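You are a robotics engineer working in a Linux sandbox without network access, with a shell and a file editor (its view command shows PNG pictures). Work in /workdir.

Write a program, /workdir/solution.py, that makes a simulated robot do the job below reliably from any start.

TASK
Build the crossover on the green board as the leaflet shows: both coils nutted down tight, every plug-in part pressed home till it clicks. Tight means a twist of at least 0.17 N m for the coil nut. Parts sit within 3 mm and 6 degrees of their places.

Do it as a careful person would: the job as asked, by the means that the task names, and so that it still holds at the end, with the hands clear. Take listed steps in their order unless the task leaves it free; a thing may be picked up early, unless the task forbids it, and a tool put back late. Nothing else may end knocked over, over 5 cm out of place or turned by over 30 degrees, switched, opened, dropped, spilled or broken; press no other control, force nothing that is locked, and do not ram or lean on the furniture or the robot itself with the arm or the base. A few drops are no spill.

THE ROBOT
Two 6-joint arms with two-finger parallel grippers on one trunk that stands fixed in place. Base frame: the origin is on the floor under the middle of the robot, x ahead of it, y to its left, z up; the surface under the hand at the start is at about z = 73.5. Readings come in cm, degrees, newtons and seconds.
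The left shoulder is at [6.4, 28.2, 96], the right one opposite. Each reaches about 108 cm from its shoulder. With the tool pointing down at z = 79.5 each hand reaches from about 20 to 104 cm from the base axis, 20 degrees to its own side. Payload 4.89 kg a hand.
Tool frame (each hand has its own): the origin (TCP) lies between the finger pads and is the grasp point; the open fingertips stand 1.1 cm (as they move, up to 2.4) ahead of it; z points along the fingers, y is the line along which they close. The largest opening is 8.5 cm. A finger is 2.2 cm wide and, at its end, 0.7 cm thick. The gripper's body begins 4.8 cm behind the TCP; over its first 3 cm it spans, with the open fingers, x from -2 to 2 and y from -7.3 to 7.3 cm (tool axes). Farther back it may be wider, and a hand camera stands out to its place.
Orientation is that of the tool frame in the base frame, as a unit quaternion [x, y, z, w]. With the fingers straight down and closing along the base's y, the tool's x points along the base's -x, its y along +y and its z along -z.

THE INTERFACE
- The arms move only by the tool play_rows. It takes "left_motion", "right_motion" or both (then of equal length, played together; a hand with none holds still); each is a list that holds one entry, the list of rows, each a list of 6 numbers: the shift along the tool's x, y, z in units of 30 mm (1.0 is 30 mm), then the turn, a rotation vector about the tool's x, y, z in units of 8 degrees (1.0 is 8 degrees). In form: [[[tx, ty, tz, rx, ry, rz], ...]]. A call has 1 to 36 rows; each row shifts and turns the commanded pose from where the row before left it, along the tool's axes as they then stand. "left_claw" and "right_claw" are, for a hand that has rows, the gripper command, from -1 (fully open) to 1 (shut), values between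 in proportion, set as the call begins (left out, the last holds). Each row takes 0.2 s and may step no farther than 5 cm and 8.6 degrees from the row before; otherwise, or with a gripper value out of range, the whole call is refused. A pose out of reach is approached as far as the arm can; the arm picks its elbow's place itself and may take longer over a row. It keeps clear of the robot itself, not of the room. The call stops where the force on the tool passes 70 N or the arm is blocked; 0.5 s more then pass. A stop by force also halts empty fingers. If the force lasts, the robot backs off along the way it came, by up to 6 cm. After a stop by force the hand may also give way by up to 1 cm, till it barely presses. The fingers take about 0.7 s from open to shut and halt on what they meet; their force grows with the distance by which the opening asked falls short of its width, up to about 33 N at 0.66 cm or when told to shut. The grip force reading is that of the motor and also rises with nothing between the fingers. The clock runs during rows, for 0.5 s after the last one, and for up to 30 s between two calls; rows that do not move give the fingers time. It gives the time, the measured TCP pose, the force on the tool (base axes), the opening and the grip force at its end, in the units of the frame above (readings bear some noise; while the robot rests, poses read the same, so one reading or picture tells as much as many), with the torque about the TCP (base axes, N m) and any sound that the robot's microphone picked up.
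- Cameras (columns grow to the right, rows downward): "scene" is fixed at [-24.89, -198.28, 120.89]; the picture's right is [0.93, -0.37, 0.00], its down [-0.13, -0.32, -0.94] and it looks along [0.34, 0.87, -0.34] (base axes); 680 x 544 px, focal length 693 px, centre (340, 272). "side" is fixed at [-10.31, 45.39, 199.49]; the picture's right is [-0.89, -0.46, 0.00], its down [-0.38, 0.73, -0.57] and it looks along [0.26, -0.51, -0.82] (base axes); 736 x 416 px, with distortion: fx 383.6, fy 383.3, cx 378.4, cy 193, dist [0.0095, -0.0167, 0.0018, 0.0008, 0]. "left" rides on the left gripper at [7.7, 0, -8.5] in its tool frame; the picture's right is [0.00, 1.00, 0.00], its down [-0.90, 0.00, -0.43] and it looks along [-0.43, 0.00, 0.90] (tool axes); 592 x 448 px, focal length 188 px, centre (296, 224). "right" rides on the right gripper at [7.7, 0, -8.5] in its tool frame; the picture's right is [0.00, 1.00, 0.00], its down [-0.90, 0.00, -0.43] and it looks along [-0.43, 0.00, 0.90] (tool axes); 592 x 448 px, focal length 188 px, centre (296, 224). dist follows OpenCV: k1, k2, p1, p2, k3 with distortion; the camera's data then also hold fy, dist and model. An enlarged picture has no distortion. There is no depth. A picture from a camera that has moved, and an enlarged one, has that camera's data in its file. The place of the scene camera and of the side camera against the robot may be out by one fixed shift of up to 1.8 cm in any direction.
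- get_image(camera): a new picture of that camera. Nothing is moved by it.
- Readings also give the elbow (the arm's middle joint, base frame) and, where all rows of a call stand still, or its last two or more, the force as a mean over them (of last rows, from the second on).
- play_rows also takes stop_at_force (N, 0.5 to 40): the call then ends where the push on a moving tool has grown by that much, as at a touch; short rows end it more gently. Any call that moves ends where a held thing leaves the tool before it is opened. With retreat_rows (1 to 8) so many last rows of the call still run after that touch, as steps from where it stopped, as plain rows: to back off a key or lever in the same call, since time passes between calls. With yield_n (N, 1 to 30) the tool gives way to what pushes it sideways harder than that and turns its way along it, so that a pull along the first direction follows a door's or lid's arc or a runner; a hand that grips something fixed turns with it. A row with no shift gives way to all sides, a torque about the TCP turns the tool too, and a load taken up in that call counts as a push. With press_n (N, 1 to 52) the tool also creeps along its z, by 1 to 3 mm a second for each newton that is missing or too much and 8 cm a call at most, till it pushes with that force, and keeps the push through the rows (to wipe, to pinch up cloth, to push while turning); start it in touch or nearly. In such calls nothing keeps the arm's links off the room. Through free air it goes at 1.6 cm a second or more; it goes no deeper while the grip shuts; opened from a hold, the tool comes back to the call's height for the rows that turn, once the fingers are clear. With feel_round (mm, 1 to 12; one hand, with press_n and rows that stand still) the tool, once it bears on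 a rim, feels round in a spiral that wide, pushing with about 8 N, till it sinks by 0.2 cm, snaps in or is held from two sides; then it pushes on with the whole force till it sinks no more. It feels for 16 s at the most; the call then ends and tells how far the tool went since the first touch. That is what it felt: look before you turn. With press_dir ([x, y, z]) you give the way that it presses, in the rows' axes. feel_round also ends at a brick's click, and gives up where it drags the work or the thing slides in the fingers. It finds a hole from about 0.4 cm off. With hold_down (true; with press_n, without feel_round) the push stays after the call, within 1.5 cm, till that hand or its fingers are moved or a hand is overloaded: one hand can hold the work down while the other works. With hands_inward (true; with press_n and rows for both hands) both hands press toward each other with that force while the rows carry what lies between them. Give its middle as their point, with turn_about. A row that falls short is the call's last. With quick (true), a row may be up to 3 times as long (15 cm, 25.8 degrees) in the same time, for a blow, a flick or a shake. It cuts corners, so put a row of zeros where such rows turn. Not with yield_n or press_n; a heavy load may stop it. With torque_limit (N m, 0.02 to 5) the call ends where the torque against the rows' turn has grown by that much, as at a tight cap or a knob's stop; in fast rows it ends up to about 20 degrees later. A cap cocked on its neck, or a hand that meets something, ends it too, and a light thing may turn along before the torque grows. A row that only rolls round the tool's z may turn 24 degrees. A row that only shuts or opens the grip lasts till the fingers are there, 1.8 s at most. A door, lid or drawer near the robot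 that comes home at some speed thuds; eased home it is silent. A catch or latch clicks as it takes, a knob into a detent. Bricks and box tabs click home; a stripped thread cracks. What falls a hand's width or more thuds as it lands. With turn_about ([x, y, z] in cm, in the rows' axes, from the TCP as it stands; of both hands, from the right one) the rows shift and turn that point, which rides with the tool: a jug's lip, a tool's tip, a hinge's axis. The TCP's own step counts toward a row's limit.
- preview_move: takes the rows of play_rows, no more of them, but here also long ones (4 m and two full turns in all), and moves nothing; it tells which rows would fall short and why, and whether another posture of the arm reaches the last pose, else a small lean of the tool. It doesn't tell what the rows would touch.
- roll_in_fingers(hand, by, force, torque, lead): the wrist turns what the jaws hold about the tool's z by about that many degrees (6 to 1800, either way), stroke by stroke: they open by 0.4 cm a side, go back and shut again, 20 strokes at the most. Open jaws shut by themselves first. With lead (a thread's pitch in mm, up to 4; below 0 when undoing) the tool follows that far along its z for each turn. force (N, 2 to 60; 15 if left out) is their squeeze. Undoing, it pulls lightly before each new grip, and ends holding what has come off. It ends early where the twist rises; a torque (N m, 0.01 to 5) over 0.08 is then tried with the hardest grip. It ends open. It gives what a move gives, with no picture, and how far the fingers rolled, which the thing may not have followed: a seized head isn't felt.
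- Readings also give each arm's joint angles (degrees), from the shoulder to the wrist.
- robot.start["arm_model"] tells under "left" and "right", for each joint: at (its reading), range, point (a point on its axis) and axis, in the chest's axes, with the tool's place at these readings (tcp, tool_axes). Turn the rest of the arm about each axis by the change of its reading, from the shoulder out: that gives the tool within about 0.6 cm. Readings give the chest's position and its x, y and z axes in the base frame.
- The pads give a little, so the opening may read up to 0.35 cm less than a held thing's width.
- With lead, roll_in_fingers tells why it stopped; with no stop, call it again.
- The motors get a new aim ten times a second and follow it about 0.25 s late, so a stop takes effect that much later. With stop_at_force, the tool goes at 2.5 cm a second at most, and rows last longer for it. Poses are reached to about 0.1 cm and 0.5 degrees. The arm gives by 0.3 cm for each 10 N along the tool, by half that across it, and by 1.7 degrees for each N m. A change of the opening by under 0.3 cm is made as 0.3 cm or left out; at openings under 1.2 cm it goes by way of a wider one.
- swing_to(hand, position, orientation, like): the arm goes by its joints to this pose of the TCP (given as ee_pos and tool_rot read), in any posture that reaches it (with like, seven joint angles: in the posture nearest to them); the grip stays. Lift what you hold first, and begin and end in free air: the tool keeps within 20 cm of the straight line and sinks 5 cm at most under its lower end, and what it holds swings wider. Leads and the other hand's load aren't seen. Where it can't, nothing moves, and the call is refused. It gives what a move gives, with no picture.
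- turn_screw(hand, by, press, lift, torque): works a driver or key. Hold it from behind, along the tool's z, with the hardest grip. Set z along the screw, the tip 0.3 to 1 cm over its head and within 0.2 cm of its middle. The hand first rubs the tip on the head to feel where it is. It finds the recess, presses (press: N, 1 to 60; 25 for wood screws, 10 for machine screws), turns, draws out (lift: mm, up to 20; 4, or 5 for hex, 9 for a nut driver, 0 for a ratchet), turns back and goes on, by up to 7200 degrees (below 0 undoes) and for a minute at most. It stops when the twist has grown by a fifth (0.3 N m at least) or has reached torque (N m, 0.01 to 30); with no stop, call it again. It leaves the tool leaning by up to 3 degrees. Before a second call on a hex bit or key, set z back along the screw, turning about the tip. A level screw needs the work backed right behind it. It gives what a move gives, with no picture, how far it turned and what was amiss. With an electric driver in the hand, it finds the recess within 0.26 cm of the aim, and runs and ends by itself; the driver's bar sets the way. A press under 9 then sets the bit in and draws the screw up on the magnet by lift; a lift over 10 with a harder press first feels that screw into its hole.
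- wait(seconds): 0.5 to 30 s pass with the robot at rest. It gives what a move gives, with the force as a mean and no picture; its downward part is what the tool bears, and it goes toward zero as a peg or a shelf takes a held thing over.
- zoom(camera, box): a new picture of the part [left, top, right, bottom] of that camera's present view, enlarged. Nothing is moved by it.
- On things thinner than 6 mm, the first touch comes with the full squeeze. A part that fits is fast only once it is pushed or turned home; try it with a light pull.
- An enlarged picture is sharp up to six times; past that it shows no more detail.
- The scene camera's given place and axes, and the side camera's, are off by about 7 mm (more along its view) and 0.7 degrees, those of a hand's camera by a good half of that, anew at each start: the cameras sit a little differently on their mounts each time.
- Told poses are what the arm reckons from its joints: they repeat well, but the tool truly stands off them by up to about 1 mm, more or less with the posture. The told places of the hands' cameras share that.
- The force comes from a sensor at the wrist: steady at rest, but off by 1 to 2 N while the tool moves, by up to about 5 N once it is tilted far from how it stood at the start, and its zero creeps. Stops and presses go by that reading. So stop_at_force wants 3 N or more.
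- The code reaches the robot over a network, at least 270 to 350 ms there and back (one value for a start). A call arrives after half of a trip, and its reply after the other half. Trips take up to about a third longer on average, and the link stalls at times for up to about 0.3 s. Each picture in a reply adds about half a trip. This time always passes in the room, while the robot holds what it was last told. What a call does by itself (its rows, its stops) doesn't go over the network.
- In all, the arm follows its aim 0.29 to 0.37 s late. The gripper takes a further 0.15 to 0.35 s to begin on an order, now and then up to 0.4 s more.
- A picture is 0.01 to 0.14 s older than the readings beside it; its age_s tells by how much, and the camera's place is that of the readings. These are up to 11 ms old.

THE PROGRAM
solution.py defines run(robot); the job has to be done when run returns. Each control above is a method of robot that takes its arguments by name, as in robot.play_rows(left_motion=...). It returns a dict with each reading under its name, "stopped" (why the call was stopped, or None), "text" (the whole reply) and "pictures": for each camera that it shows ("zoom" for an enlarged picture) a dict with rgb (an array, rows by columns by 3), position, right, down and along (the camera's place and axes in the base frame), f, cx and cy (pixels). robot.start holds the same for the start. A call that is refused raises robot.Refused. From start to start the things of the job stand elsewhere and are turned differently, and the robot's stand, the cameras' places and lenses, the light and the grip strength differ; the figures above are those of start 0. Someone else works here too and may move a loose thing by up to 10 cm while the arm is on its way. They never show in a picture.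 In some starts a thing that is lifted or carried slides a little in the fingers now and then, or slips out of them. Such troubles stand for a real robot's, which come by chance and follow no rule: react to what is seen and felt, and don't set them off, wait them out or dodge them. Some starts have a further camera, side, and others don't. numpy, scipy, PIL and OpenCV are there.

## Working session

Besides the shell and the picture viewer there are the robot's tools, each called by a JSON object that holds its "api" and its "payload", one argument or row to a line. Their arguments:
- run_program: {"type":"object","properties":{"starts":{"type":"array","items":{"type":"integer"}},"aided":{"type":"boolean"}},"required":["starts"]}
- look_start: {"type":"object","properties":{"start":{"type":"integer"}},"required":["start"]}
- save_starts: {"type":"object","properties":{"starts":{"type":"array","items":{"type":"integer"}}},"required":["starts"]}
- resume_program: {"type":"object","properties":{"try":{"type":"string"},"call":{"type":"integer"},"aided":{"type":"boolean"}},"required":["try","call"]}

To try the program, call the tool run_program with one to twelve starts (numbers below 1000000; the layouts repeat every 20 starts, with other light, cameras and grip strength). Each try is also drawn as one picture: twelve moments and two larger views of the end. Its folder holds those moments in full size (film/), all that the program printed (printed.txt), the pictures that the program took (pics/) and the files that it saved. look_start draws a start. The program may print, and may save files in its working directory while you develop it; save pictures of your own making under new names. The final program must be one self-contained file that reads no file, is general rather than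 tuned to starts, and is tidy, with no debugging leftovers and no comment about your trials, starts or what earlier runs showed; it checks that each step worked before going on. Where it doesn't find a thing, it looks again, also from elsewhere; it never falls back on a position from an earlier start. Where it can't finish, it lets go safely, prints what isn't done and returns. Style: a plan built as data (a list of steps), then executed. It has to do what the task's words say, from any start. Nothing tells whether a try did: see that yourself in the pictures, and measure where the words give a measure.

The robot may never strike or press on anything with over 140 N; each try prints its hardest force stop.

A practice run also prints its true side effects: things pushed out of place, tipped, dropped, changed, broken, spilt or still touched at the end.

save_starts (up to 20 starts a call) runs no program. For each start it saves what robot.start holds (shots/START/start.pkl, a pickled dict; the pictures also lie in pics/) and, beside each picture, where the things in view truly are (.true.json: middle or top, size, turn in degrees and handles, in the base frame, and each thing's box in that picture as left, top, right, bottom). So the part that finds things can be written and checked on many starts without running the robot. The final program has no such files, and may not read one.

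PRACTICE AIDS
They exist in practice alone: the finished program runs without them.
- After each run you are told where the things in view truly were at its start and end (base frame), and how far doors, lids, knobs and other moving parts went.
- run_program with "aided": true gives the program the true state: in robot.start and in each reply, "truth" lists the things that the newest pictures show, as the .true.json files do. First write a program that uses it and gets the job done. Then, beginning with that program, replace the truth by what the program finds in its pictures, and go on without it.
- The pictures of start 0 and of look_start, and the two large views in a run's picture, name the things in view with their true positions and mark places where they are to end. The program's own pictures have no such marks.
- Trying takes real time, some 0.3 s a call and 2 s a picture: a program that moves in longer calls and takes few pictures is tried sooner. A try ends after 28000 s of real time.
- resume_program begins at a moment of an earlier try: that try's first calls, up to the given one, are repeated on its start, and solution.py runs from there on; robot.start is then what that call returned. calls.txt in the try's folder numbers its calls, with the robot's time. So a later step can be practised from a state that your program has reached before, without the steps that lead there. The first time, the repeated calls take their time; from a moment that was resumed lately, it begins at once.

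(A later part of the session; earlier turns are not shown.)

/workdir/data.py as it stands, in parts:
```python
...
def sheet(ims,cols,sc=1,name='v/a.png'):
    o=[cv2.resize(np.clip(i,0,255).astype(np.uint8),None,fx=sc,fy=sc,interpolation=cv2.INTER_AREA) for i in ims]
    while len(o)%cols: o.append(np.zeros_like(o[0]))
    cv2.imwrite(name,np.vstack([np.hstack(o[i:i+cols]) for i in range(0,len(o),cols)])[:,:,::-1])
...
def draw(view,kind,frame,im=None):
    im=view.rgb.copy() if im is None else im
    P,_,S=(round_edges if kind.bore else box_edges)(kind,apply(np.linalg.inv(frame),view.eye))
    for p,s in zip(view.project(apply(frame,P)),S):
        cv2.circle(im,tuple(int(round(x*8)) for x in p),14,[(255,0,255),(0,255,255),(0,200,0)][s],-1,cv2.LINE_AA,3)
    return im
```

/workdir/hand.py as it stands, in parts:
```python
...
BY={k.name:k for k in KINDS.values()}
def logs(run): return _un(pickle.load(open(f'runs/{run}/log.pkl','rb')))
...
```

```bash
cd /workdir && cat src/g_hands.py src/h_steps.py
```

```text
# ---------------------------------------------------------------- handling a part

def squared(frame):
    """The frame of a part in the tool's, once the pads have centred it and turned a side their way."""
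    axis = np.argmax(abs(frame[1, :3]))
    side = frame[:3, axis] * np.sign(frame[1, axis])
    axes = Rotation.from_rotvec(np.cross(side, [0, 1, 0])).as_matrix() @ frame[:3, :3]
    return pose(frame[:3, 3] * [1, axis == 2, 1], axes)


def check_hold(arm, width):
    if not width - 0.4 < arm.opening < width + 0.2:
        raise Failed(f"the {arm.side} fingers stand at {arm.opening:.1f} cm, not at {width:.1f} cm")


def sight_in_hand(arm):
    return arm.look(apply(arm.pose, arm.held.frame[:3, 3]), 9)


def fit_in_hand(arm, views):
    """The frame, in the tool's, of the part in the fingers, where it may have slid and turned."""
    kind, tool = arm.held.kind, arm.pose
    closing = abs(arm.held.frame[1, :3])
    leeway = np.r_[0.3 - 0.27 * closing, 0.01 + 0.08 * closing]
    frame, rim, _ = fit_edges(kind, tool @ arm.held.frame, views, leeway, screens=finger_blocks(tool, arm.opening))
    return np.linalg.inv(tool) @ frame, rim


def sits_as_before(arm, view):
    """Whether the hand's own camera shows the part where it is thought to be in the fingers."""
    frame, rim = fit_in_hand(arm, [view])
    shift = frame[:3, 3] - arm.held.frame[:3, 3]
    aside = np.cross(shift, unit(frame[:3, 3] - CAMERA_PLACE))
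    return rim > 0.6 and np.linalg.norm(aside) < 0.15 and np.linalg.norm(difference(arm.held.frame, frame)[3:]) < 0.09


def gauge(arm, views):
    frame, rim = fit_in_hand(arm, views)
    if rim < 0.45:
        raise Failed(f"the {arm.held.kind.name} was not made out in the fingers")
    arm.held.frame = frame


def pick(bench, arm, part, grasp, gently=False):
    """Take a part off the table and lift it."""
    kind = part.kind
    bench.only(arm).travel(grasp.tool @ pose(-4.5 * UP), grasp.opening, within=0.3)
    view = arm.look(part.frame[:3, 3], 10)
    frame, rim, _ = fit_edges(kind, part.frame, [view], [0.15] * 3 + [0.02] * 3, screens=finger_blocks(arm.pose, arm.opening))
    bench.loose.remove(part)
    bench.missed[kind] = part.frame[:3, 3]
    shift = pose((frame[:3, 3] - part.frame[:3, 3]) * [1, 1, 0])
    if rim < 0.45 or np.linalg.norm(shift[:3, 3]) > 0.3:
        raise Failed(f"the {kind.name} is no longer where it was seen")
    target = shift @ grasp.tool
    arm.go(target @ pose(-2.8 * UP), within=0.12)
    if not arm.move(target, stride=0.5, guard=4) and np.linalg.norm(difference(arm.pose, target)[:3]) > 0.25:
        raise Failed(f"the fingers met something on their way to the {kind.name}")
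    arm.grip(grasp.width - 0.35 if gently else 0)
    check_hold(arm, grasp.width)
    arm.held = Part(kind, squared(np.linalg.inv(arm.pose) @ shift @ part.frame))
    del bench.missed[kind]
    arm.go(arm.pose @ pose(-2.5 * UP), stride=1.0)
    arm.rise()
    check_hold(arm, grasp.width)


def release(arm, margin=0.5):
    arm.held = None
    arm.grip(arm.opening + 2 * margin)


def draw_back(arm, way=4.0):
    arm.go(arm.pose @ pose(-way * UP), stride=1.5)


def put_down(bench, arm):
    """Lay the part in the fingers on a free spot of the table, on a flat side if the hand can lean so."""
    kind, held = arm.held.kind, arm.held.frame
    flat = held[:3, 2 if kind.bore else 1]
    ways = [turn("z", yaw) @ turn("y", lean) @ DOWN for lean in range(-20, 56, 5) for yaw in (0, 90 * arm.outward)]
    ways.sort(key=lambda axes: -round(abs((axes @ flat)[2]), 2))
    hand = hand_points(arm.opening, arm.opening + 1.2)
    points = np.concatenate([hand, corners(kind, held)])
    blocks = bench.blocks()
    for axes, spot in product(ways, bench.free_spots(arm.pose[:3, 3])[:12]):
        lowest = min((corners(kind, held) @ axes[2]).min(), (hand @ axes[2]).min() - 0.1)
        target = pose([*(spot - axes @ held[:3, 3])[:2], spot[2] - lowest], axes)
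        if arm.reaches(target, 2.0) and room(apply(target, points), blocks) > 1.0:
            break
    else:
        raise Failed(f"there is no free spot for the {kind.name}")
    bench.only(arm).travel(lifted(target, 1.5))
    arm.move(lifted(target, -0.1), stride=0.3, guard=4)
    bench.missed[kind] = apply(arm.pose, held[:3, 3])
    release(arm, 0.6)
    draw_back(arm)


def fetch(bench, arm, kind):
    """Get a part of this kind into the hand; one that lies awkwardly is first laid on a free spot."""
    for _ in range(4):
        part = bench.find(kind)
        blocks = bench.blocks(without=part)
        options = (round_grasps if kind.bore else end_grasps)(kind, part.frame)
        grasp = best_grasp(arm, kind, part.frame, options, blocks, bench.table)
        if grasp:
            return pick(bench, arm, part, grasp)
        for mover in (arm, bench.other(arm)):
            grasp = best_grasp(mover, kind, part.frame, any_grasps(kind, part.frame), blocks, bench.table)
            if grasp:
                pick(bench, mover, part, grasp, gently=True)
                put_down(bench, mover)
                break
        else:
            raise Failed(f"there is no room to take hold of the {kind.name}")
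    raise Failed(f"the {kind.name} does not come to lie so that it can be taken")


def taking_pose(giver):
    """Where the other tool takes the part by its faces, and how deep its fingers then reach."""
    kind, part = giver.held.kind, giver.pose @ giver.held.frame
    width, height = kind.size[1:]
    free = height / 2 - np.linalg.inv(giver.held.frame)[2, 3] - FINGER_WIDTH / 2
    depth = min(height - 0.6, 1.5) if has_room_between(kind) else min(free - 0.2, 1.5)
    return pose(apply(part, (height / 2 - depth + fingertip(width)) * UP), tool_axes(part[:3, 1], -part[:3, 2])), depth


def hand_over(bench):
    """The left hand takes the plug-in part by its faces from the right one, which holds its ends."""
    giver, taker = bench.right, bench.left
    kind = giver.held.kind
    spot = np.array([bench.board[0, 3] - 10, bench.board[1, 3] - 8, bench.table + 11])
    tools = [pose(spot, turn("x", -45) @ turn("z", way)) @ np.linalg.inv(giver.held.frame) for way in (0, 180)]
    bench.only(giver).travel(max(tools, key=lambda tool: tool[1, 2]), within=0.3)
    taker.travel(taking_pose(giver)[0] @ pose(-5.0 * UP), kind.size[1] + 3.0, within=0.3)
    gauge(giver, [sight_in_hand(giver), taker.look(apply(giver.pose, giver.held.frame[:3, 3]), 10)])
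    target, depth = taking_pose(giver)
    if depth < 0.6:
        raise Failed(f"too little of the {kind.name} stands out of the right fingers")
    taker.go(target @ pose(-(depth + 0.8) * UP), opening=kind.size[1] + 1.2, within=0.1)
    if not taker.move(target, stride=0.4, guard=4) and np.linalg.norm(difference(taker.pose, target)[:3]) > 0.3:
        raise Failed(f"the left fingers met something on their way to the {kind.name}")
    taker.grip(0)
    check_hold(taker, kind.size[1])
    taker.held = Part(kind, squared(np.linalg.inv(taker.pose) @ giver.pose @ giver.held.frame))
    release(giver)
    draw_back(giver, 9.0)
    check_hold(taker, kind.size[1])


def recover(bench):
    """After a failed try: note a part that has left the fingers, and draw the hands back."""
    for arm in bench.arms:
        if arm.held:
            arm.grip(0)
            if arm.opening < 0.6:
                bench.missed[arm.held.kind] = arm.pose[:3, 3]
                arm.held = None
        elif arm.reading("grasp_force") > 5:
            arm.grip(min(arm.opening + 1.0, MAX_OPENING))
    for arm in sorted(bench.arms, key=lambda arm: arm.held is not None):
        if arm.pose[2, 3] < TRAVEL_Z + 5:
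            arm.move(arm.within_reach(arm.pose @ pose(-4.0 * UP)), stride=1.0)


# ---------------------------------------------------------------- the steps

NUT_TORQUE, LEAST_NUT_TORQUE = 0.25, 0.21   # N m; the job asks for 0.17
THREAD_PITCH = 1.0      # mm
STUD_SPARE = 0.76       # how far a stud stands out of its coil
PLUG_FORCES = (24, 32)  # N
TRIES = 8


@dataclass(frozen=True)
class Step:
    """One part and its place.  put brings it there and tells whether it is fast; else fasten makes it so."""
    kind: Kind
    place: str
    put: Callable
    fasten: Callable

    def seat(self, bench):
        """The part's frame when it is home."""
        under = PLACES[self.place][0].size[2] if self.kind is NUT else 0.0
        return bench.seat(self.place, under + self.kind.collar + self.kind.size[2] / 2)

    def tool(self, bench, opening, depth):
        """The left tool's pose with the fingertips that far below the top of the part when it is home."""
        seat = self.seat(bench)
        yaw = 0.0 if self.kind.bore else heading(seat[:3, 0]) % 180 - 180
        return pose(seat[:3, 3] + (self.kind.size[2] / 2 - depth + fingertip(opening)) * UP, attitude(yaw))


def seated_tool(bench, step):
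    """The left tool's pose that puts the part, as it sits in the fingers, into its seat."""
    held, seat, axes = bench.left.held.frame, step.seat(bench), step.tool(bench, 0, 0)[:3, :3]
    if step.kind.bore:
        bore = axes @ held[:3, 2]
        axes = Rotation.from_rotvec(np.cross(bore * np.sign(bore[2]), UP)).as_matrix() @ axes
        return pose(seat[:3, 3] - axes @ held[:3, 3], axes)
    tools = [seat @ pose(axes=turn("z", way)) @ np.linalg.inv(held) for way in (0, 180)]
    return max(tools, key=lambda tool: tool[:3, 0] @ axes[:, 0])


def lower_in(bench, step, travel, again):
    """Carry the part in the left hand over its place and lower it till it touches.

    It has that far to travel from where it first meets its stud or sockets.  Returns how far is left.
    """
    arm = bench.only(bench.left)
    arm.travel(lifted(seated_tool(bench, step), travel + 1.5), within=0.3)
    view = sight_in_hand(arm)
    if again or not sits_as_before(arm, view):
        part = apply(arm.pose, arm.held.frame[:3, 3])
        gauge(arm, [view, bench.right.look_from(part + [-17, -20, 18], part, 12, yaw=50, pitch=-25)])
        bench.right.park()
    target = seated_tool(bench, step)
    arm.go(lifted(target, travel + 0.4), stride=0.5, within=0.08)
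    arm.move(lifted(target, -0.2), stride=0.25 if travel > 2 else 0.15, guard=4.5)
    return arm.pose[2, 3] - target[2, 3]


def seen_proud(bench, step):
    """How far the part stands above its seat, as the left camera sees it; None if it is not made out."""
    arm, kind, seat = bench.only(bench.left), step.kind, step.seat(bench)
    if np.linalg.norm(arm.pose[:3, 3] - seat[:3, 3]) > 8:
        arm.travel(step.tool(bench, 4.0, -4.0), kind.size[1] + 1.2)
    views = [arm.look(seat[:3, 3], 9)]
    frame, rim, _ = max((fit_edges(kind, lifted(seat, rise), views, [0.06, 0.06, 0.4, 0.02, 0.03, 0.01],
                                   screens=finger_blocks(arm.pose, arm.opening), pins=bool(kind.bore))
                         for rise in (0.0, 0.45, 0.9)), key=lambda fit: fit[1])
    there = rim > 0.5 and colour_share(kind, frame, views) > 0.4
    return frame[2, 3] - seat[2, 3] if there else None


def felt_proud(bench, step, force=None):
    """The same as the shut left fingers feel it, after pressing on the part with the force, if one is given."""
    arm = bench.only(bench.left)
    beside_stud = 1.3 if step.kind in (LARGE_COIL, SMALL_COIL) else 0.0
    top = step.tool(bench, 0, 0) @ pose([0, beside_stud, 0])
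    arm.travel(lifted(top, PIN_LENGTH + 1.5), opening=0, within=0.1)
    touched = not arm.move(lifted(top, -0.5), stride=0.2, guard=4)
    if touched and force:
        arm.play([STILL] * 8, press_n=force)
    proud = arm.pose[2, 3] - top[2, 3]
    arm.go(lifted(top, 3.0), stride=1.5)
    if not touched:
        bench.missed[step.kind] = bench.built.pop(step).frame[:3, 3]
        raise Failed("it is not at its place")
    return proud


def leave(bench, step):
    """Open the left fingers a little on a part that stands at its place."""
    bench.built[step] = Part(step.kind, step.seat(bench))
    bench.missed.pop(step.kind, None)
    release(bench.left)


def set_coil(bench, step):
    arm = bench.left
    again = arm.held is not None
    if not again:
        fetch(bench, arm, step.kind)
    if lower_in(bench, step, step.kind.size[2] + STUD_SPARE, again) > 0.5:
        raise Failed("it did not go onto its stud")
    leave(bench, step)
    draw_back(arm)
    return True


def start_nut(bench, step):
    arm = bench.left
    again = arm.held is not None
    if not again:
        fetch(bench, arm, NUT)
    if lower_in(bench, step, STUD_SPARE, again) > STUD_SPARE + 0.3:
        raise Failed("it did not go onto its stud")
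    leave(bench, step)
    return False


def nip_up(arm):
    """Shut on the nut and turn it a little at a time; returns the twist that it bore twice running."""
    zero = arm.reading("torque")[2]
    arm.grip(0)
    last = borne = 0.0
    for _ in range(14):
        arm.play([[0, 0, 0, 0, 0, 0.5], STILL, STILL])
        twist = arm.reading("torque")[2] - zero
        last, borne = twist, max(borne, min(twist, last))
        if borne > NUT_TORQUE:
            break
    return borne


def tighten_nut(bench, step):
    """Run the nut down its stud, two turns at a time, then tighten it on the coil."""
    arm, stiff = bench.left, False
    opening = NUT.size[0] + 1.0
    for _ in range(9):
        proud = seen_proud(bench, step)
        if proud is None:
            proud = felt_proud(bench, step)
        if abs(arm.opening - opening) > 0.5:
            arm.grip(opening)
        arm.go(step.tool(bench, NUT.size[0], 0.95 - np.clip(proud, 0.1, 0.7)), stride=1.0, opening=opening, within=0.08)
        if stiff and proud < 0.3:
            tight = nip_up(arm) > LEAST_NUT_TORQUE
            arm.grip(opening)
            if tight:
                return draw_back(arm)
            stiff = False
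        else:
            way = -1 if stiff else 1    # a nut that binds early is backed off to find its thread
            reply = arm.call(arm.robot.roll_in_fingers, hand=arm.side, by=-360 if stiff else 720, force=20,
                             torque=LEAST_NUT_TORQUE, lead=way * THREAD_PITCH)
            stiff = not stiff and "twist" in (reply["stopped"] or "")
            if arm.opening < opening - 0.5:
                arm.grip(opening)
    raise Failed("it does not come tight")


def clicks(reply):
    return any(sound in reply["text"] for sound in ("snap", "click"))


def plug_in(bench, step):
    arm = bench.left
    again = arm.held is not None
    if not again:
        if not bench.right.held:
            fetch(bench, bench.right, step.kind)
        hand_over(bench)
    left_to_go = lower_in(bench, step, PIN_LENGTH, again)
    touch = arm.pose[2, 3]
    home = clicks(arm.readings)
    if left_to_go > 0.7:
        home = clicks(arm.play([STILL] * 8, press_n=PLUG_FORCES[0], feel_round=4))
        if not home and left_to_go - (touch - arm.pose[2, 3]) > 0.6:
            raise Failed("its pins did not find their sockets")
    home = home or any(clicks(arm.play([STILL] * 8, press_n=force)) for force in PLUG_FORCES)
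    leave(bench, step)
    draw_back(arm)
    return home


def press_home(bench, step):
    if felt_proud(bench, step, PLUG_FORCES[-1] if step.kind.pitch else None) > 0.3:
        raise Failed("it does not go home")


PLAN = [
    Step(LARGE_COIL, "L1", set_coil, press_home),
    Step(SMALL_COIL, "L2", set_coil, press_home),
    Step(NUT, "L1", start_nut, tighten_nut),
    Step(NUT, "L2", start_nut, tighten_nut),
    Step(RESISTOR, "R1", plug_in, press_home),
    Step(RESISTOR, "R2", plug_in, press_home),
    Step(SMALL_CAPACITOR, "C3", plug_in, press_home),
    Step(MEDIUM_CAPACITOR, "C2", plug_in, press_home),
    Step(LARGE_CAPACITOR, "C1", plug_in, press_home),
    Step(LINK, "J1", plug_in, press_home),
    Step(LINK, "J2", plug_in, press_home),
]


def try_step(bench, step, attempt):
    if attempt % 3 == 2:
        lay_down_all(bench)
    if step not in bench.built and step.put(bench, step):
        proud = seen_proud(bench, step)
        if proud is not None and proud < 0.3:
            return
    step.fasten(bench, step)


def carry_out(bench, step):
    for attempt in range(TRIES):
        try:
            return try_step(bench, step, attempt)
        except Failed as trouble:
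            print(f"The {step.kind.name} for {step.place}: {trouble}.")
            recover(bench)
    raise Failed(f"{TRIES} tries at one step failed")


def lay_down_all(bench):
    for arm in bench.arms:
        if arm.held:
            put_down(bench, arm)


def run(robot):
    bench = Bench(robot)
    steps = list(PLAN)
    try:
        bench.find_board()
        bench.search([step.kind for step in reversed(steps)])
        while steps:
            carry_out(bench, steps[0])
            steps.pop(0)
    except Failed as trouble:
        print(f"Giving up: {trouble}.")
    for action in (lambda: lay_down_all(bench), bench.right.park, bench.left.park):
        try:
            action()
        except Failed as trouble:
            print(f"While clearing the hands: {trouble}.")
    print("Not done: " + ", ".join(f"{step.kind.name} on {step.place}" for step in steps) if steps else "All done.")
```

```bash
cd /workdir && cat spy.py hand.py data.py show.sh brief.sh mkres.py mk.sh sub.py pics.py; ls runs
```

```text
# ======== development logging (not part of the final program)
import pickle as _pk, time as _tm, traceback as _tb
np.set_printoptions(precision=2, suppress=True, linewidth=200)
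_NAMES={'large copper coil':LARGE_COIL,'small copper coil':SMALL_COIL,'coil nut':NUT,'power resistor':RESISTOR,'large capacitor':LARGE_CAPACITOR,'medium capacitor':MEDIUM_CAPACITOR,'small capacitor':SMALL_CAPACITOR,'link plug':LINK}
_S={'truth':[], 'n':0, 'log':[], 'pic':0,'t0':_tm.time()}
class _Spy:
    def __init__(s,r): s._r=r; s.start=r.start; s.Refused=r.Refused
    def __getattr__(s,n):
        f=getattr(s._r,n)
        def g(**k):
            r=f(**k); _S['n']+=1; _S['t']=r.get('time_s',_S.get('t'))
            if n=='zoom':
                _S['pic']+=1
                _S['truth']=r.get('truth') or []
            else:
                extra=[l for l in r['text'].split('\n') if not l.startswith(('left_','right_','chest','time','left joints','right joints'))]
                if extra or 'press_n' in k:
                    h='left' if 'left_motion' in k or k.get('hand')=='left' else 'right'
                    print(f"   #{_S['n']} {n} {h}",{a:b for a,b in k.items() if 'motion' not in a and a!='hand'},r[h+'_ee_pos'],'F',r[h+'_wrist_force'],'w',r[h+'_gripper_width'],[e[:70] if e.startswith('stopped in') else e for e in extra])
            return r
        return g
def _err(kind,frame):
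    ts=[t for t in _S['truth'] if _NAMES.get(t['name']) is kind]
    if not ts: return 'no truth'
    c=frame[:3,3]-frame[:3,2]*(PIN_LENGTH if kind.pitch else kind.collar)/2
    t=min(ts,key=lambda t:np.linalg.norm(c-t['centre']))
    return f"err {c-t['centre']} yaw {((heading(frame[:,0])-t['yaw']+90)%180-90) if kind.pitch else 0:.0f} tilt {np.degrees(np.arccos(np.clip(frame[2,2],-1,1))):.0f}/{t['tilt']}"
def _pack(v): return dict(_v=1,rgb=v.rgb.astype(np.uint8),camera=v.camera,focal=v.focal,centre=v.centre)
def _wrap(name,before=None,after=None,cls=None):
    f=getattr(cls,name) if cls else globals()[name]
    def g(*a,**k):
        if before: before(*a,**k)
        try: r=f(*a,**k)
        except Failed as e:
            print(f"  #{_S['n']} {name} FAILED: {e}"); raise
        if after: after(r,*a,**k)
        return r
    g.__name__=name
    if cls: setattr(cls,name,g)
    else: globals()[name]=g
    return g
def _loc(r,kind,views,near,ground,*a,**k):
    if len(views)>1:
        print(f"  #{_S['n']} locate {kind.name} {r[0][:3,3]} mark {r[1]:.2f}",_err(kind,r[0]))
        if r[1]<.7: _S['log'].append(('locate',kind.name,[_pack(v) for v in views],near,ground,r,_S['truth']))
_wrap('locate',after=_loc)
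_wrap('adjust',after=lambda r,s,f:print('  cal',[len(x[1]) for x in s],r[0][:3],np.degrees(r[0][3:]),r[1][:3,3],round(heading(r[1][:,0]),2),round(r[2],2)))
def _g1(r,arm,views):
    print(f"  #{_S['n']} in hand {arm.side} views {len(views)} rim {r[1]:.2f} at {r[0][:3,3]} before",_err(arm.held.kind,arm.pose@arm.held.frame),'| fit',_err(arm.held.kind,arm.pose@r[0]))
    _S['log'].append(('hand',arm.side,arm.held.kind.name,[_pack(v) for v in views],arm.pose,arm.held.frame.copy(),arm.opening,_S['truth'],_S['n'],r))
_wrap('fit_in_hand',after=_g1)
_wrap('pick',before=lambda b,arm,part,g,**k:print(f"  #{_S['n']} pick {arm.side} {part.kind.name} {part.frame[:3,3]} w {g.width} open {g.opening:.1f} yaw/lean",*[np.round(x) for x in yaw_and_lean(g.tool[:3,:3])]))
_wrap('put_down',before=lambda b,arm:print(f"  #{_S['n']} put_down {arm.side}"))
_wrap('hand_over',before=lambda b:print(f"  #{_S['n']} hand_over"))
_wrap('nip_up',after=lambda r,a:print(f"  #{_S['n']} nip_up {r:.2f} yaw {yaw_and_lean(a.pose[:3,:3])[0]:.0f}"))
_wrap('lower_in',after=lambda r,*a:print(f"  #{_S['n']} lower_in left {r:.2f}"))
def _sp(r,b,step):
    print(f"  #{_S['n']} proud {r if r is None else round(r,2)}",_err(step.kind,step.seat(b)))
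    _S['log'].append(('proud',step.kind.name,_S['lastview'],step.seat(b),b.left.pose,b.left.opening,r,_S['truth']))
_wrap('seen_proud',after=_sp)
_wrap('felt_proud',after=lambda r,*a:print(f"  #{_S['n']} felt {r:.2f}"))
_wrap('look',after=lambda r,*a,**k:_S.update(lastview=_pack(r)),cls=Arm)
_wrap('search',before=lambda b,w,*a:print(f"  #{_S['n']} search",[k.name for k in w]),cls=Bench)
def _step(b,step,attempt):
    print(f"#{_S['n']} STEP {step.kind.name} {step.place} try {attempt} t={_S['t']} cpu={_tm.process_time():.0f} real={_tm.time()-_S['t0']:.0f}")
    _S.setdefault('states',{})[_S['n']]=dict(start=_S.get('start'),board=b.board,slabs=b.slabs,loose=[(p.kind.name,p.frame) for p in b.loose],built=[(p.kind.name,p.frame) for p in b.built.values()],ug=[a.usual_grey for a in b.arms],me=[a.mount_error for a in (b.left,b.right)],ts=[a.told_shift for a in (b.left,b.right)])
_wrap('try_step',before=_step)
_run=run
def run(robot):
    if {'left','right'}<=set(robot.start.get('pictures',{})):
        _S['start']={k:v for k,v in robot.start.items() if k not in('truth','text')}
        _S['start']['pictures']={s:{k:(v if k!='rgb' else np.zeros(np.shape(v),np.uint8)) for k,v in robot.start['pictures'][s].items()} for s in('left','right')}
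    try: _run(_Spy(robot))
    except Exception: _tb.print_exc(file=__import__('sys').stdout)
    finally:
        print('calls',_S['n'],'pics',_S['pic'],'real',round(_tm.time()-_S['t0']),_tm.strftime('%X',_tm.gmtime(_S['t0'])),_tm.strftime('%X'))
        _pk.dump(dict(log=_S['log'],states=_S.get('states')),open('log.pkl','wb'))
from data import *
import sys
from data import _un
BY={k.name:k for k in KINDS.values()}
def logs(run): return _un(pickle.load(open(f'runs/{run}/log.pkl','rb')))
if __name__=='__main__':
    ims=[]
    for run in sys.argv[1:]:
      for e in logs(run)['log']:
        if e[0]=='hand':
            _,side,kn,v,tool,held,op,truth,n=e
            im=draw(v,BY[kn],tool@held); cv2.putText(im,f'{n} {side}',(5,25),0,.8,(255,0,0),2); ims.append(im)
    sheet(ims,3,.75)
import pickle,glob,os
from core import *
def _un(o):
    if isinstance(o,dict) and '_v' in o:
        v=View.__new__(View); v.usual_grey=None; v.__dict__.update({k:x for k,x in o.items() if k!='_v'}); v.rgb=v.rgb.astype(np.float32); return v
    if isinstance(o,dict): return {k:_un(v) for k,v in o.items()}
    if isinstance(o,(list,tuple)): return [_un(v) for v in o]
    return o
def load(f): return _un(pickle.load(open(f,'rb')))
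def files(): return sorted(glob.glob('/workdir/runs/*/data.pkl'),key=lambda f:int(f.split('start')[1].split('/')[0]))
def num(f): return int(f.split('start')[1].split('/')[0])
def sheet(ims,cols,sc=1,name='v/a.png'):
    o=[cv2.resize(np.clip(i,0,255).astype(np.uint8),None,fx=sc,fy=sc,interpolation=cv2.INTER_AREA) for i in ims]
    while len(o)%cols: o.append(np.zeros_like(o[0]))
    cv2.imwrite(name,np.vstack([np.hstack(o[i:i+cols]) for i in range(0,len(o),cols)])[:,:,::-1])
KINDS={'large copper coil':LARGE_COIL,'small copper coil':SMALL_COIL,'coil nut':NUT,'power resistor':RESISTOR,'large capacitor':LARGE_CAPACITOR,'medium capacitor':MEDIUM_CAPACITOR,'small capacitor':SMALL_CAPACITOR,'link plug':LINK}
def true_frames(t):
    k=KINDS[t['name']]
    out=[]
    for sg in ((1,-1) if k.pitch else (1,)):
        Rm=turn('z',t['yaw'])@turn('x',sg*t['tilt'])
        out.append(pose(np.array(t['centre'])+(Rm[:,2]*PIN_LENGTH/2 if k.pitch else 0),Rm))
    return k,out
def draw(view,kind,frame,im=None):
    im=view.rgb.copy() if im is None else im
    P,_,S=(round_edges if kind.bore else box_edges)(kind,apply(np.linalg.inv(frame),view.eye))
    for p,s in zip(view.project(apply(frame,P)),S):
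        cv2.circle(im,tuple(int(round(x*8)) for x in p),14,[(255,0,255),(0,255,255),(0,200,0)][s],-1,cv2.LINE_AA,3)
    return im
#!/bin/bash
grep -v '^\.\.\.' runs/$1/printed.txt | sed "s/play_rows //; s/{'stop_at_force': \([0-9]*\)}/g\1/; s/\['stopped in row \([0-9]*\) .*force on the tool changed.*/touch/; s/capacitor/cap/g; s/  */ /g" | cut -c1-${2:-200}
#!/bin/bash
# brief.sh RUNPREFIX : anomalies only
for d in runs/$1*; do echo "== $d"; python - $d <<'P'
import sys,re
L=open(sys.argv[1]+'/printed.txt').read().split('\n')
marks=[];left=[];nip=[];proud=[];rims=[];cur=''
for l in L:
    l=re.sub(r' +',' ',l).replace('capacitor','cap')
    if 'STEP' in l:
        cur=' '.join(l.split()[2:-5])
        if ' try 0' not in l: print(l[:70])
    if m:=re.search(r'locate .* mark ([\d.]+)',l):
        marks.append(m[1])
    if m:=re.search(r'lower_in left (\S+)',l): left.append(m[1])
    if m:=re.search(r'nip_up (\S+) yaw (\S+)',l): nip.append(m[1]+'@'+m[2])
    if m:=re.search(r'in hand (\w)\w+ views (\d) rim (\S+)',l): rims.append(m[1]+m[2]+':'+m[3][1:])
    if m:=re.search(r'proud (\S+)',l):
        if 'nut' not in cur or m[1]=='None': proud.append(m[1])
    if re.search(r'FAILED|put_down|felt|thud|pop|crack|out of reach|left the|Giving|Not done|All done|Traceback|While|slip|slid|^calls',l) and 'try_step FAILED' not in l: print('  ',cur,'|',l[:210])
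print(' marks',*marks);print(' left',*left,'| nip',*nip);print(' rims',*rims);print(' proud',*proud)
P
done
"""python mkres.py RUN CALL BODY.py -> x.py : resume shim; BODY defines resumed(bench)"""
import pickle,sys,base64,zlib,numpy as np
run,call,body=sys.argv[1],int(sys.argv[2]),sys.argv[3]
n=int(run.split('start')[1])
S=pickle.load(open(f'runs/{run}/log.pkl','rb'))['states']
key=max(k for k in S if k<=call); st=S[key]
import os
if 'start' in st: start=st['start']
else:
    start=pickle.load(open(f'shots/{n}/start.pkl','rb'))
    start={k:v for k,v in start.items() if k not in('truth','text')}
    start['pictures']={s:{k:(v if k!='rgb' else np.zeros(np.shape(v),np.uint8)) for k,v in start['pictures'][s].items()} for s in('left','right')}
blob=base64.b64encode(zlib.compress(pickle.dumps((start,st)))).decode()
open('x.py','w').write(open('spy.py').read()+f'''
import base64 as _b, zlib as _z
_START,_ST=_pk.loads(_z.decompress(_b.b64decode("{blob}")))
_BY={{k.name:k for k in _NAMES.values()}}
def _bench(robot):
    robot.start=_START
    b=Bench(robot); _S['n']={call}
    b.left.readings.update(robot.wait(seconds=0.5))
    b.board=_ST['board']; b.slabs=_ST['slabs']
    b.loose=[Part(_BY[k],f) for k,f in _ST['loose']]; b.built={{s:Part(_BY[k],f) for s,(k,f) in zip(PLAN,_ST['built'])}}
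    for a,m in zip(b.arms,_ST['me']): a.mount_error=m
    for a,m in zip(b.arms,_ST.get('ug',[None,None])): a.usual_grey=m
    return b
def _run(robot): resumed(_bench(robot))
'''+open(body).read())
print('state of call',key,'built',[k for k,_ in st['built']])
#!/bin/bash
cat src/*.py > core.py
cat src/*.py $1 > solution.py
def sub(f,a,b):
    f='/workdir/src/'+f if not f.startswith('/') else f
    s=open(f).read(); assert s.count(a)==1,(f,a,s.count(a)); open(f,'w').write(s.replace(a,b))
def between(f,a,b,new):
    f='/workdir/src/'+f if not f.startswith('/') else f
    s=open(f).read(); i=s.index(a); j=s.index(b,i) if b else len(s); open(f,'w').write(s[:i]+new+s[j:])
from data import *
import json
def view(run,name,side=None):
    j=json.load(open(f'runs/{run}/pics/{name}.json')); j['rgb']=cv2.imread(f'runs/{run}/pics/{name}.png')[...,::-1]
    return View(j,Arm.told_camera(j))
def allviews(run):
    return [(os.path.basename(f)[:-4],view(run,os.path.basename(f)[:-4])) for f in sorted(glob.glob(f'runs/{run}/pics/*_zoom.png'))]
def surveys(run): return [(n,v) for n,v in allviews(run) if v.eye[2]>107 and v.focal>250]
002_start0
003_start0
004_start0
005_start0
006_start0
007_start0
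007_start1
008_start10
008_start13
008_start15
008_start16
008_start18
008_start2
008_start3
008_start4
008_start6
008_start7
008_start8
008_start9
009_start0
010_start2
011_start3
012_start3
013_start3
014_start3
015_start3
016_start18
017_start6
018_start21
018_start28
018_start31
019_start42
019_start44
019_start45
019_start47
019_start49
019_start50
```

```bash
cd /workdir && ./show.sh 019_start50 220 | sed -n 1,90p
```

```text
 cal [14, 14, 14, 14, 11, 12, 13, 13] [ 0.42 -0.22 -0.15] [0.11 0.21 0.11] [67.54 2.02 75.18] -0.11 0.8
 cal [14, 14, 14, 12, 8, 12, 13, 14] [-0.39 -0.17 1.44] [-0. 0.21 -0.32] [67.55 1.98 75.1 ] -0.04 0.78
 #40 search ['link plug', 'link plug', 'large cap', 'medium cap', 'small cap', 'resistor', 'resistor', 'coil nut', 'coil nut', 'small coil', 'large coil']
 #48 locate medium cap [ 54.15 -27.28 74.39] mark 0.80 err [ 0.06 -0.02 -0. ] yaw 1 tilt 90/90
 #54 locate small cap [ 68.46 -40.19 74.18] mark 0.86 err [ 0.09 -0.03 -0. ] yaw -0 tilt 92/90
 #60 locate link plug [ 76.82 -24.22 74.11] mark 0.73 err [ 0. -0.01 0.01] yaw -0 tilt 90/90
 #66 locate resistor [ 83.74 -20.61 73.58] mark 0.38 err [ 7.72 -9.49 -0.77] yaw 21 tilt 108/104
 #74 locate resistor [ 76.98 -11.3 74.36] mark 0.86 err [ 0.01 -0.06 -0.02] yaw -0 tilt 104/104
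 #80 locate resistor [ 61.54 -15.9 74.13] mark 0.85 err [ 0.06 -0. 0.03] yaw 0 tilt 90/90
 #86 locate link plug [52.78 -7.05 74.14] mark 0.88 err [0.05 0.01 0.04] yaw -1 tilt 90/90
 #92 locate large cap [ 52.2 -14.98 74.67] mark 0.91 err [ 0.08 0.02 -0.03] yaw 0 tilt 91/90
 #98 locate coil nut [51.34 2.07 74.33] mark 0.94 err [ 0.04 -0.03 0.03] yaw 0 tilt 1/0
 #107 locate small coil [77.26 32.09 74.54] mark 0.82 err [ 0.06 -0.01 0.04] yaw 0 tilt 1/0
 #113 locate large coil [62.81 24.12 74.89] mark 0.90 err [ 0.01 0.02 -0.01] yaw 0 tilt 1/0
 #121 locate coil nut [71.28 41.94 74.41] mark 0.91 err [0.08 0.05 0.11] yaw 0 tilt 0/0
#121 STEP large coil L1 try 0 t=237.1 cpu=57 real=332
 #121 pick left large coil [62.81 24.12 74.89] w 5.4 open 6.6 yaw/lean -0.0 [ 0. -1. 0.]
 #132 in hand left views 1 rim 0.89 at [-0.03 -0.03 0.96] before err [ 0.08 -0.01 0.01] yaw 0 tilt 0/1 | fit err [ 0.1 -0.04 0.04] yaw 0 tilt 0/1
 #134 left {'stop_at_force': 4.5} [70.74, 11.27, 77.5] F [0.1, 0.0, -1.7] w 5.3 touch
 #134 lower_in left -0.07
 #137 proud -0.01 err [0.05 0.01 0.08] yaw 0 tilt 0/0
#137 STEP small coil L2 try 0 t=267.1 cpu=57 real=366
 #137 pick left small coil [77.26 32.09 74.54] w 4.0 open 5.2 yaw/lean -0.0 [ 0. -1. 0.]
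 #149 in hand left views 1 rim 0.43 at [-0.09 -0.01 1.49] before err [0.08 0.05 0.45] yaw 0 tilt 0/1 | fit err [0.2 0.04 0.43] yaw 0 tilt 2/1
 #151 in hand left views 2 rim 0.48 at [-0.04 0. 1.52] before err [0.09 0.05 0.47] yaw 0 tilt 0/1 | fit err [0.16 0.05 0.42] yaw 0 tilt 5/1
 #154 left {'stop_at_force': 4.5} [70.98, -8.04, 80.85] F [0.5, 0.0, 0.9] w 3.84 touch
 #154 lower_in left 3.15
 #154 try_step FAILED: it did not go onto its stud
The small coil for L2: it did not go onto its stud.
#156 STEP small coil L2 try 1 t=303.3 cpu=58 real=411
 #162 in hand left views 2 rim 0.47 at [-0. -0.01 1.45] before err [0.17 0.04 0.41] yaw 0 tilt 0/6 | fit err [0.14 0.03 0.49] yaw 0 tilt 3/6
 #168 left {'stop_at_force': 4.5} [71.13, -8.01, 80.88] F [0.8, -0.6, 1.0] w 3.84 touch
 #168 lower_in left 3.27
 #168 try_step FAILED: it did not go onto its stud
The small coil for L2: it did not go onto its stud.
#170 STEP small coil L2 try 2 t=326.2 cpu=58 real=439
 #170 put_down left
 #174 left g4 [51.66, 10.05, 77.05] F [0.2, -0.5, -0.7] w 3.84 touch
 #176 search ['small coil']
 #185 locate small coil [51.54 10.03 74.54] mark 0.94 err [0.04 0.03 0.04] yaw 0 tilt 1/0
 #185 pick left small coil [51.54 10.03 74.54] w 4.0 open 5.2 yaw/lean -0.0 [ 0. -0. 0.]
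 #196 in hand left views 1 rim 0.48 at [-0.1 -0.02 1.56] before err [ 0.1 -0.03 0.39] yaw 0 tilt 0/1 | fit err [ 0.28 -0.05 0.3 ] yaw 0 tilt 6/1
 #198 in hand left views 2 rim 0.48 at [-0. -0. 1.47] before err [ 0.01 -0.01 0.38] yaw 0 tilt 0/1 | fit err [ 0.1 -0.01 0.38] yaw 0 tilt 7/1
 #201 left {'stop_at_force': 4.5} [71.1, -7.97, 80.78] F [0.3, -0.5, 0.3] w 3.84 touch
 #201 lower_in left 3.15
 #201 try_step FAILED: it did not go onto its stud
The small coil for L2: it did not go onto its stud.
#203 STEP small coil L2 try 3 t=382.2 cpu=59 real=506
 #209 in hand left views 2 rim 0.47 at [ 0.01 -0.01 1.35] before err [ 0.15 -0.01 0.34] yaw 0 tilt 0/7 | fit err [ 0.15 -0.02 0.46] yaw 0 tilt 2/7
 #215 left {'stop_at_force': 4.5} [71.16, -7.97, 80.78] F [0.6, -0.7, 0.5] w 3.84 touch
 #215 lower_in left 3.27
 #215 try_step FAILED: it did not go onto its stud
The small coil for L2: it did not go onto its stud.
#217 STEP small coil L2 try 4 t=405.1 cpu=59 real=533
 #223 in hand left views 2 rim 0.45 at [ 0.06 -0.03 1.32] before err [0.2 0.02 0.51] yaw 0 tilt 0/9 | fit err [ 0.16 -0. 0.54] yaw 0 tilt 1/9
 #229 left {'stop_at_force': 4.5} [71.15, -7.97, 80.77] F [0.4, 0.5, 2.2] w 3.84 touch
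 #229 lower_in left 3.29
 #229 try_step FAILED: it did not go onto its stud
The small coil for L2: it did not go onto its stud.
#231 STEP small coil L2 try 5 t=428.0 cpu=59 real=565
 #231 put_down left
 #235 left g4 [51.79, 10.01, 76.48] F [0.4, 0.0, 0.2] w 3.84 touch
 #237 search ['small coil']
 #246 locate small coil [51.56 9.99 74.52] mark 0.92 err [ 0.06 -0.01 0.02] yaw 0 tilt 1/0
 #246 pick left small coil [51.56 9.99 74.52] w 4.0 open 5.2 yaw/lean -0.0 [ 1. -1. 0.]
 #257 in hand left views 1 rim 0.86 at [-0.06 -0.03 1.65] before err [0.05 0.04 0.02] yaw 0 tilt 0/1 | fit err [0.08 0. 0. ] yaw 0 tilt 0/1
 #260 left {'stop_at_force': 4.5} [70.89, -7.97, 77.82] F [0.8, 0.5, 0.7] w 3.88 touch
 #260 lower_in left 0.01
 #263 proud -0.03 err [0.12 0.01 0.08] yaw 0 tilt 0/0
#263 STEP coil nut L1 try 0 t=482.1 cpu=60 real=638
 #263 pick left coil nut [71.28 41.94 74.41] w 2.43 open 3.6 yaw/lean -0.0 [ 0. -0. 0.]
 #273 left {} [70.97, 20.71, 86.57] F [0.1, -0.1, -0.3] w 0.0 ['heard: thud', 'stopped in row 6 (left hand): the held thing left the tool; the comman']
 #273 lower_in FAILED: the left arm was stopped: stopped in row 6 (left hand): the held thing left the tool; the commanded pose is now the measured one
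 #273 try_step FAILED: the left arm was stopped: stopped in row 6 (left hand): the held thing left the tool; the commanded pose is now the measured one
The coil nut for L1: the left arm was stopped: stopped in row 6 (left hand): the held thing left the tool; the commanded pose is now the measured one.
#275 STEP coil nut L1 try 1 t=505.4 cpu=60 real=664
 #275 search ['coil nut']
 #283 locate coil nut [71.21 28.42 74.4 ] mark 0.87 err [0.01 0.02 0.1 ] yaw 0 tilt 0/0
 #283 pick left coil nut [71.21 28.42 74.4 ] w 2.43 open 3.6 yaw/lean 0.0 [ 0. 0. -0.]
 #294 in hand left views 1 rim 0.93 at [ 0.07 -0.04 1.77] before err [-0.02 -0.02 0.01] yaw 0 tilt 0/0 | fit err [ 0. -0.06 0.08] yaw 0 tilt 0/0
 #296 left {'stop_at_force': 4.5} [70.81, 11.3, 81.25] F [-0.1, 0.2, -0.1] w 2.31 touch
 #296 lower_in left 0.58
 #298 proud 0.61 err [ 0.05 0.01 -0.47] yaw 0 tilt 0/0
 #300 roll_in_fingers left {'by': 720, 'force': 20, 'torque': 0.21, 'lead': 1.0} [70.68, 11.35, 81.19] F [0.5, 0.0, -0.5] w 3.54 ['fingers rolled: 720.0', 'strokes: 6']
 #301 proud 0.41 err [ 0.05 0.01 -0.27] yaw 0 tilt 0/0
 #303 roll_in_fingers left {'by': 720, 'force': 20, 'torque': 0.21, 'lead': 1.0} [70.78, 11.33, 81.03] F [0.3, 0.2, 0.0] w 3.54 ['fingers rolled: 720.0', 'strokes: 6']
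 #304 proud 0.23 err [ 0.05 0.01 -0.07] yaw 0 tilt 0/0
 #306 roll_in_fingers left {'by': 720, 'force': 20, 'torque': 0.21, 'lead': 1.0} [70.76, 11.32, 80.9] F [0.6, 0.2, -0.2] w 3.54 ['fingers rolled: 720.0', 'strokes: 6']
 #307 proud 0.04 err [0.05 0.01 0.13] yaw 0 tilt 0/0
 #309 roll_in_fingers left {'by': 720, 'force': 20, 'torque': 0.21, 'lead': 1.0} [70.74, 11.34, 80.78] F [0.1, 0.0, -0.3] w 3.54 ['fingers rolled: 8.0', 'strokes: 2', 'stopped: the twist at the wrist rose to the torque a
```

```bash
cd /workdir && cat > t9.py <<'E'
from hand import *
ims=[]
for e in logs('019_start50')['log']:
    if e[0]=='hand' and e[8] in (149,151,196,198,257):
        _,side,kn,vs,tool,held,op,truth,n,r=e
        for v in vs:
            im=draw(v,BY[kn],tool@r[0]); cv2.putText(im,f'{n} {side} {r[1]:.2f}',(5,25),0,.8,(255,0,0),2); ims.append(im)
sheet(ims,4,.8)
E
python t9.py; ./show.sh 019_start42 200 | awk '/STEP link plug J1 try 0/,/STEP link plug J2/' | cut -c1-190 | head -90
```

```text
#445 STEP link plug J1 try 0 t=1107.2 cpu=60 real=1368
 #445 pick right link plug [62.32 -2.71 74.21] w 3.4 open 4.6 yaw/lean -10.0 [ 2. -1. 0.]
 #455 put_down right
 #460 search ['link plug']
 #469 locate link plug [62.38 -3.19 74.19] mark 0.90 err [-0.01 0.02 0.08] yaw 0 tilt 89/90
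 #469 pick right link plug [62.38 -3.19 74.19] w 3.4 open 4.6 yaw/lean -11.0 [ 1. -1. 0.]
 #475 right {'right_claw': 0.2823529411764706} [62.27, -3.75, 76.54] F [-0.2, -0.4, 0.2] w 3.07 ['stopped in row 1 (right hand): the held thing left the tool; the comma']
 #477 put_down right
 #482 search ['link plug']
 #491 locate link plug [62.32 -3.65 74.22] mark 0.94 err [0.02 0.06 0.12] yaw -0 tilt 89/90
 #491 pick right link plug [62.32 -3.65 74.22] w 3.4 open 4.6 yaw/lean -11.0 [ 1. -0. 0.]
 #497 right {'right_claw': 0.2823529411764706} [62.22, -4.21, 76.69] F [1.1, -0.9, 2.2] w 2.48 ['stopped in row 1 (right hand): the held thing left the tool; the comma']
 #497 pick FAILED: the right fingers stand at 2.5 cm, not at 3.4 cm
 #497 try_step FAILED: the right fingers stand at 2.5 cm, not at 3.4 cm
The link plug for J1: the right fingers stand at 2.5 cm, not at 3.4 cm.
#498 STEP link plug J1 try 1 t=1198.3 cpu=65 real=1455
 #498 search ['link plug']
 #507 locate link plug [62.35 -4.2 74.22] mark 0.93 err [-0.06 0.01 0.11] yaw 0 tilt 89/90
 #507 pick right link plug [62.35 -4.2 74.22] w 3.4 open 4.6 yaw/lean -12.0 [ 1. -1. 0.]
 #515 put_down right
 #520 search ['link plug']
 #529 locate link plug [62.33 -4.35 74.19] mark 0.94 err [0.02 0.06 0.09] yaw -0 tilt 90/90
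 #529 pick right link plug [62.33 -4.35 74.19] w 3.4 open 4.6 yaw/lean -12.0 [-0. -1. 0.]
 #537 put_down right
 #542 search ['link plug']
 #551 locate link plug [62.33 -4.5 74.19] mark 0.95 err [0.02 0.01 0.08] yaw 0 tilt 89/90
 #551 pick right link plug [62.33 -4.5 74.19] w 3.4 open 4.6 yaw/lean -13.0 [ 1. -0. 0.]
 #557 right {'right_claw': 0.2823529411764706} [62.21, -4.99, 76.7] F [-0.3, 0.0, 0.2] w 3.04 ['stopped in row 1 (right hand): the held thing left the tool; the comma']
 #559 put_down right
 #564 search ['link plug']
 #573 locate link plug [62.38 -5.01 74.18] mark 0.95 err [-0.04 0.01 0.08] yaw 0 tilt 89/90
 #573 pick right link plug [62.38 -5.01 74.18] w 3.4 open 4.6 yaw/lean -14.0 [ 1. -0. 0.]
 #579 right {'right_claw': 0.2823529411764706} [62.21, -5.47, 76.66] F [-0.4, -1.0, 0.4] w 3.04 ['stopped in row 1 (right hand): the held thing left the tool; the comma']
 #581 put_down right
 #586 try_step FAILED: the link plug does not come to lie so that it can be taken
The link plug for J1: the link plug does not come to lie so that it can be taken.
#587 STEP link plug J1 try 2 t=1343.9 cpu=74 real=1612
 #587 search ['link plug']
 #596 locate link plug [62.38 -5.28 74.19] mark 0.95 err [0.05 0.04 0.08] yaw -0 tilt 89/90
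 #596 pick right link plug [62.38 -5.28 74.19] w 3.4 open 4.6 yaw/lean -14.0 [ 1. -1. 0.]
 #604 put_down right
 #609 search ['link plug']
 #618 locate link plug [62.39 -5.71 74.26] mark 0.88 err [-0.04 0. 0.14] yaw -0 tilt 89/90
 #618 pick right link plug [62.39 -5.71 74.26] w 3.4 open 4.6 yaw/lean -14.0 [ 1. -0. 0.]
 #626 put_down right
 #631 search ['link plug']
 #640 locate link plug [62.36 -5.93 74.2 ] mark 0.93 err [ 0.04 -0.02 0.08] yaw 1 tilt 88/90
 #640 pick right link plug [62.36 -5.93 74.2 ] w 3.4 open 4.6 yaw/lean -14.0 [ 1. -1. 0.]
 #648 put_down right
 #653 search ['link plug']
 #662 locate link plug [62.39 -6.4 74.24] mark 0.92 err [-0.04 0.02 0.13] yaw 0 tilt 89/90
 #662 pick right link plug [62.39 -6.4 74.24] w 3.4 open 4.2 yaw/lean -16.0 [ 1. -1. 0.]
 #670 put_down right
 #675 try_step FAILED: the link plug does not come to lie so that it can be taken
The link plug for J1: the link plug does not come to lie so that it can be taken.
#676 STEP link plug J1 try 3 t=1493.2 cpu=86 real=1770
 #676 search ['link plug']
 #685 locate link plug [62.4 -6.55 74.18] mark 0.93 err [0.06 0.06 0.07] yaw 1 tilt 89/90
 #685 pick right link plug [62.4 -6.55 74.18] w 3.4 open 4.2 yaw/lean -15.0 [ 1. -1. 0.]
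 #693 put_down right
 #696 right g4 [36.26, -8.43, 76.56] F [-0.7, -0.9, 1.2] w 3.33 touch
 #698 search ['link plug']
 #707 locate link plug [36.56 -7.95 74.22] mark 0.87 err [-0.05 0.05 0.13] yaw -1 tilt 91/90
 #707 pick right link plug [36.56 -7.95 74.22] w 2.4 open 3.6 yaw/lean 89.0 [-1. -0. 0.]
 #715 hand_over
 #720 in hand right views 2 rim 0.84 at [-1.34 -0.01 2.1 ] before err [-0.02 -0.07 0.15] yaw 0 tilt 45/45 | fit err [-0.01 0.07 0.1 ] yaw 0 tilt 45/45
 #729 in hand left views 1 rim 0.83 at [ 0.13 -0.01 2.68] before err [-0.01 -0.06 0.29] yaw -0 tilt 0/0 | fit err [-0.02 0.05 -0.04] yaw 0 tilt 1/0
 #731 in hand left views 2 rim 0.80 at [ 0.11 -0.01 2.69] before err [ 0.01 -0.07 0.38] yaw -0 tilt 0/0 | fit err [-0. 0. 0.04] yaw 0 tilt 2/0
 #735 left {'stop_at_force': 4.5} [47.9, 11.8, 79.29] F [-0.5, -0.3, -0.1] w 1.28 touch
 #735 lower_in left 0.30
 #736 left {'press_n': 24} [47.94, 11.83, 78.93] F [-6.6, 3.7, 23.6] w 1.28 ['heard: snap']
 #739 proud 0.07 err [0. 0.03 0.01] yaw -0 tilt 0/0
#739 STEP link plug J2 try 0 t=1608.2 cpu=93 real=1906
```

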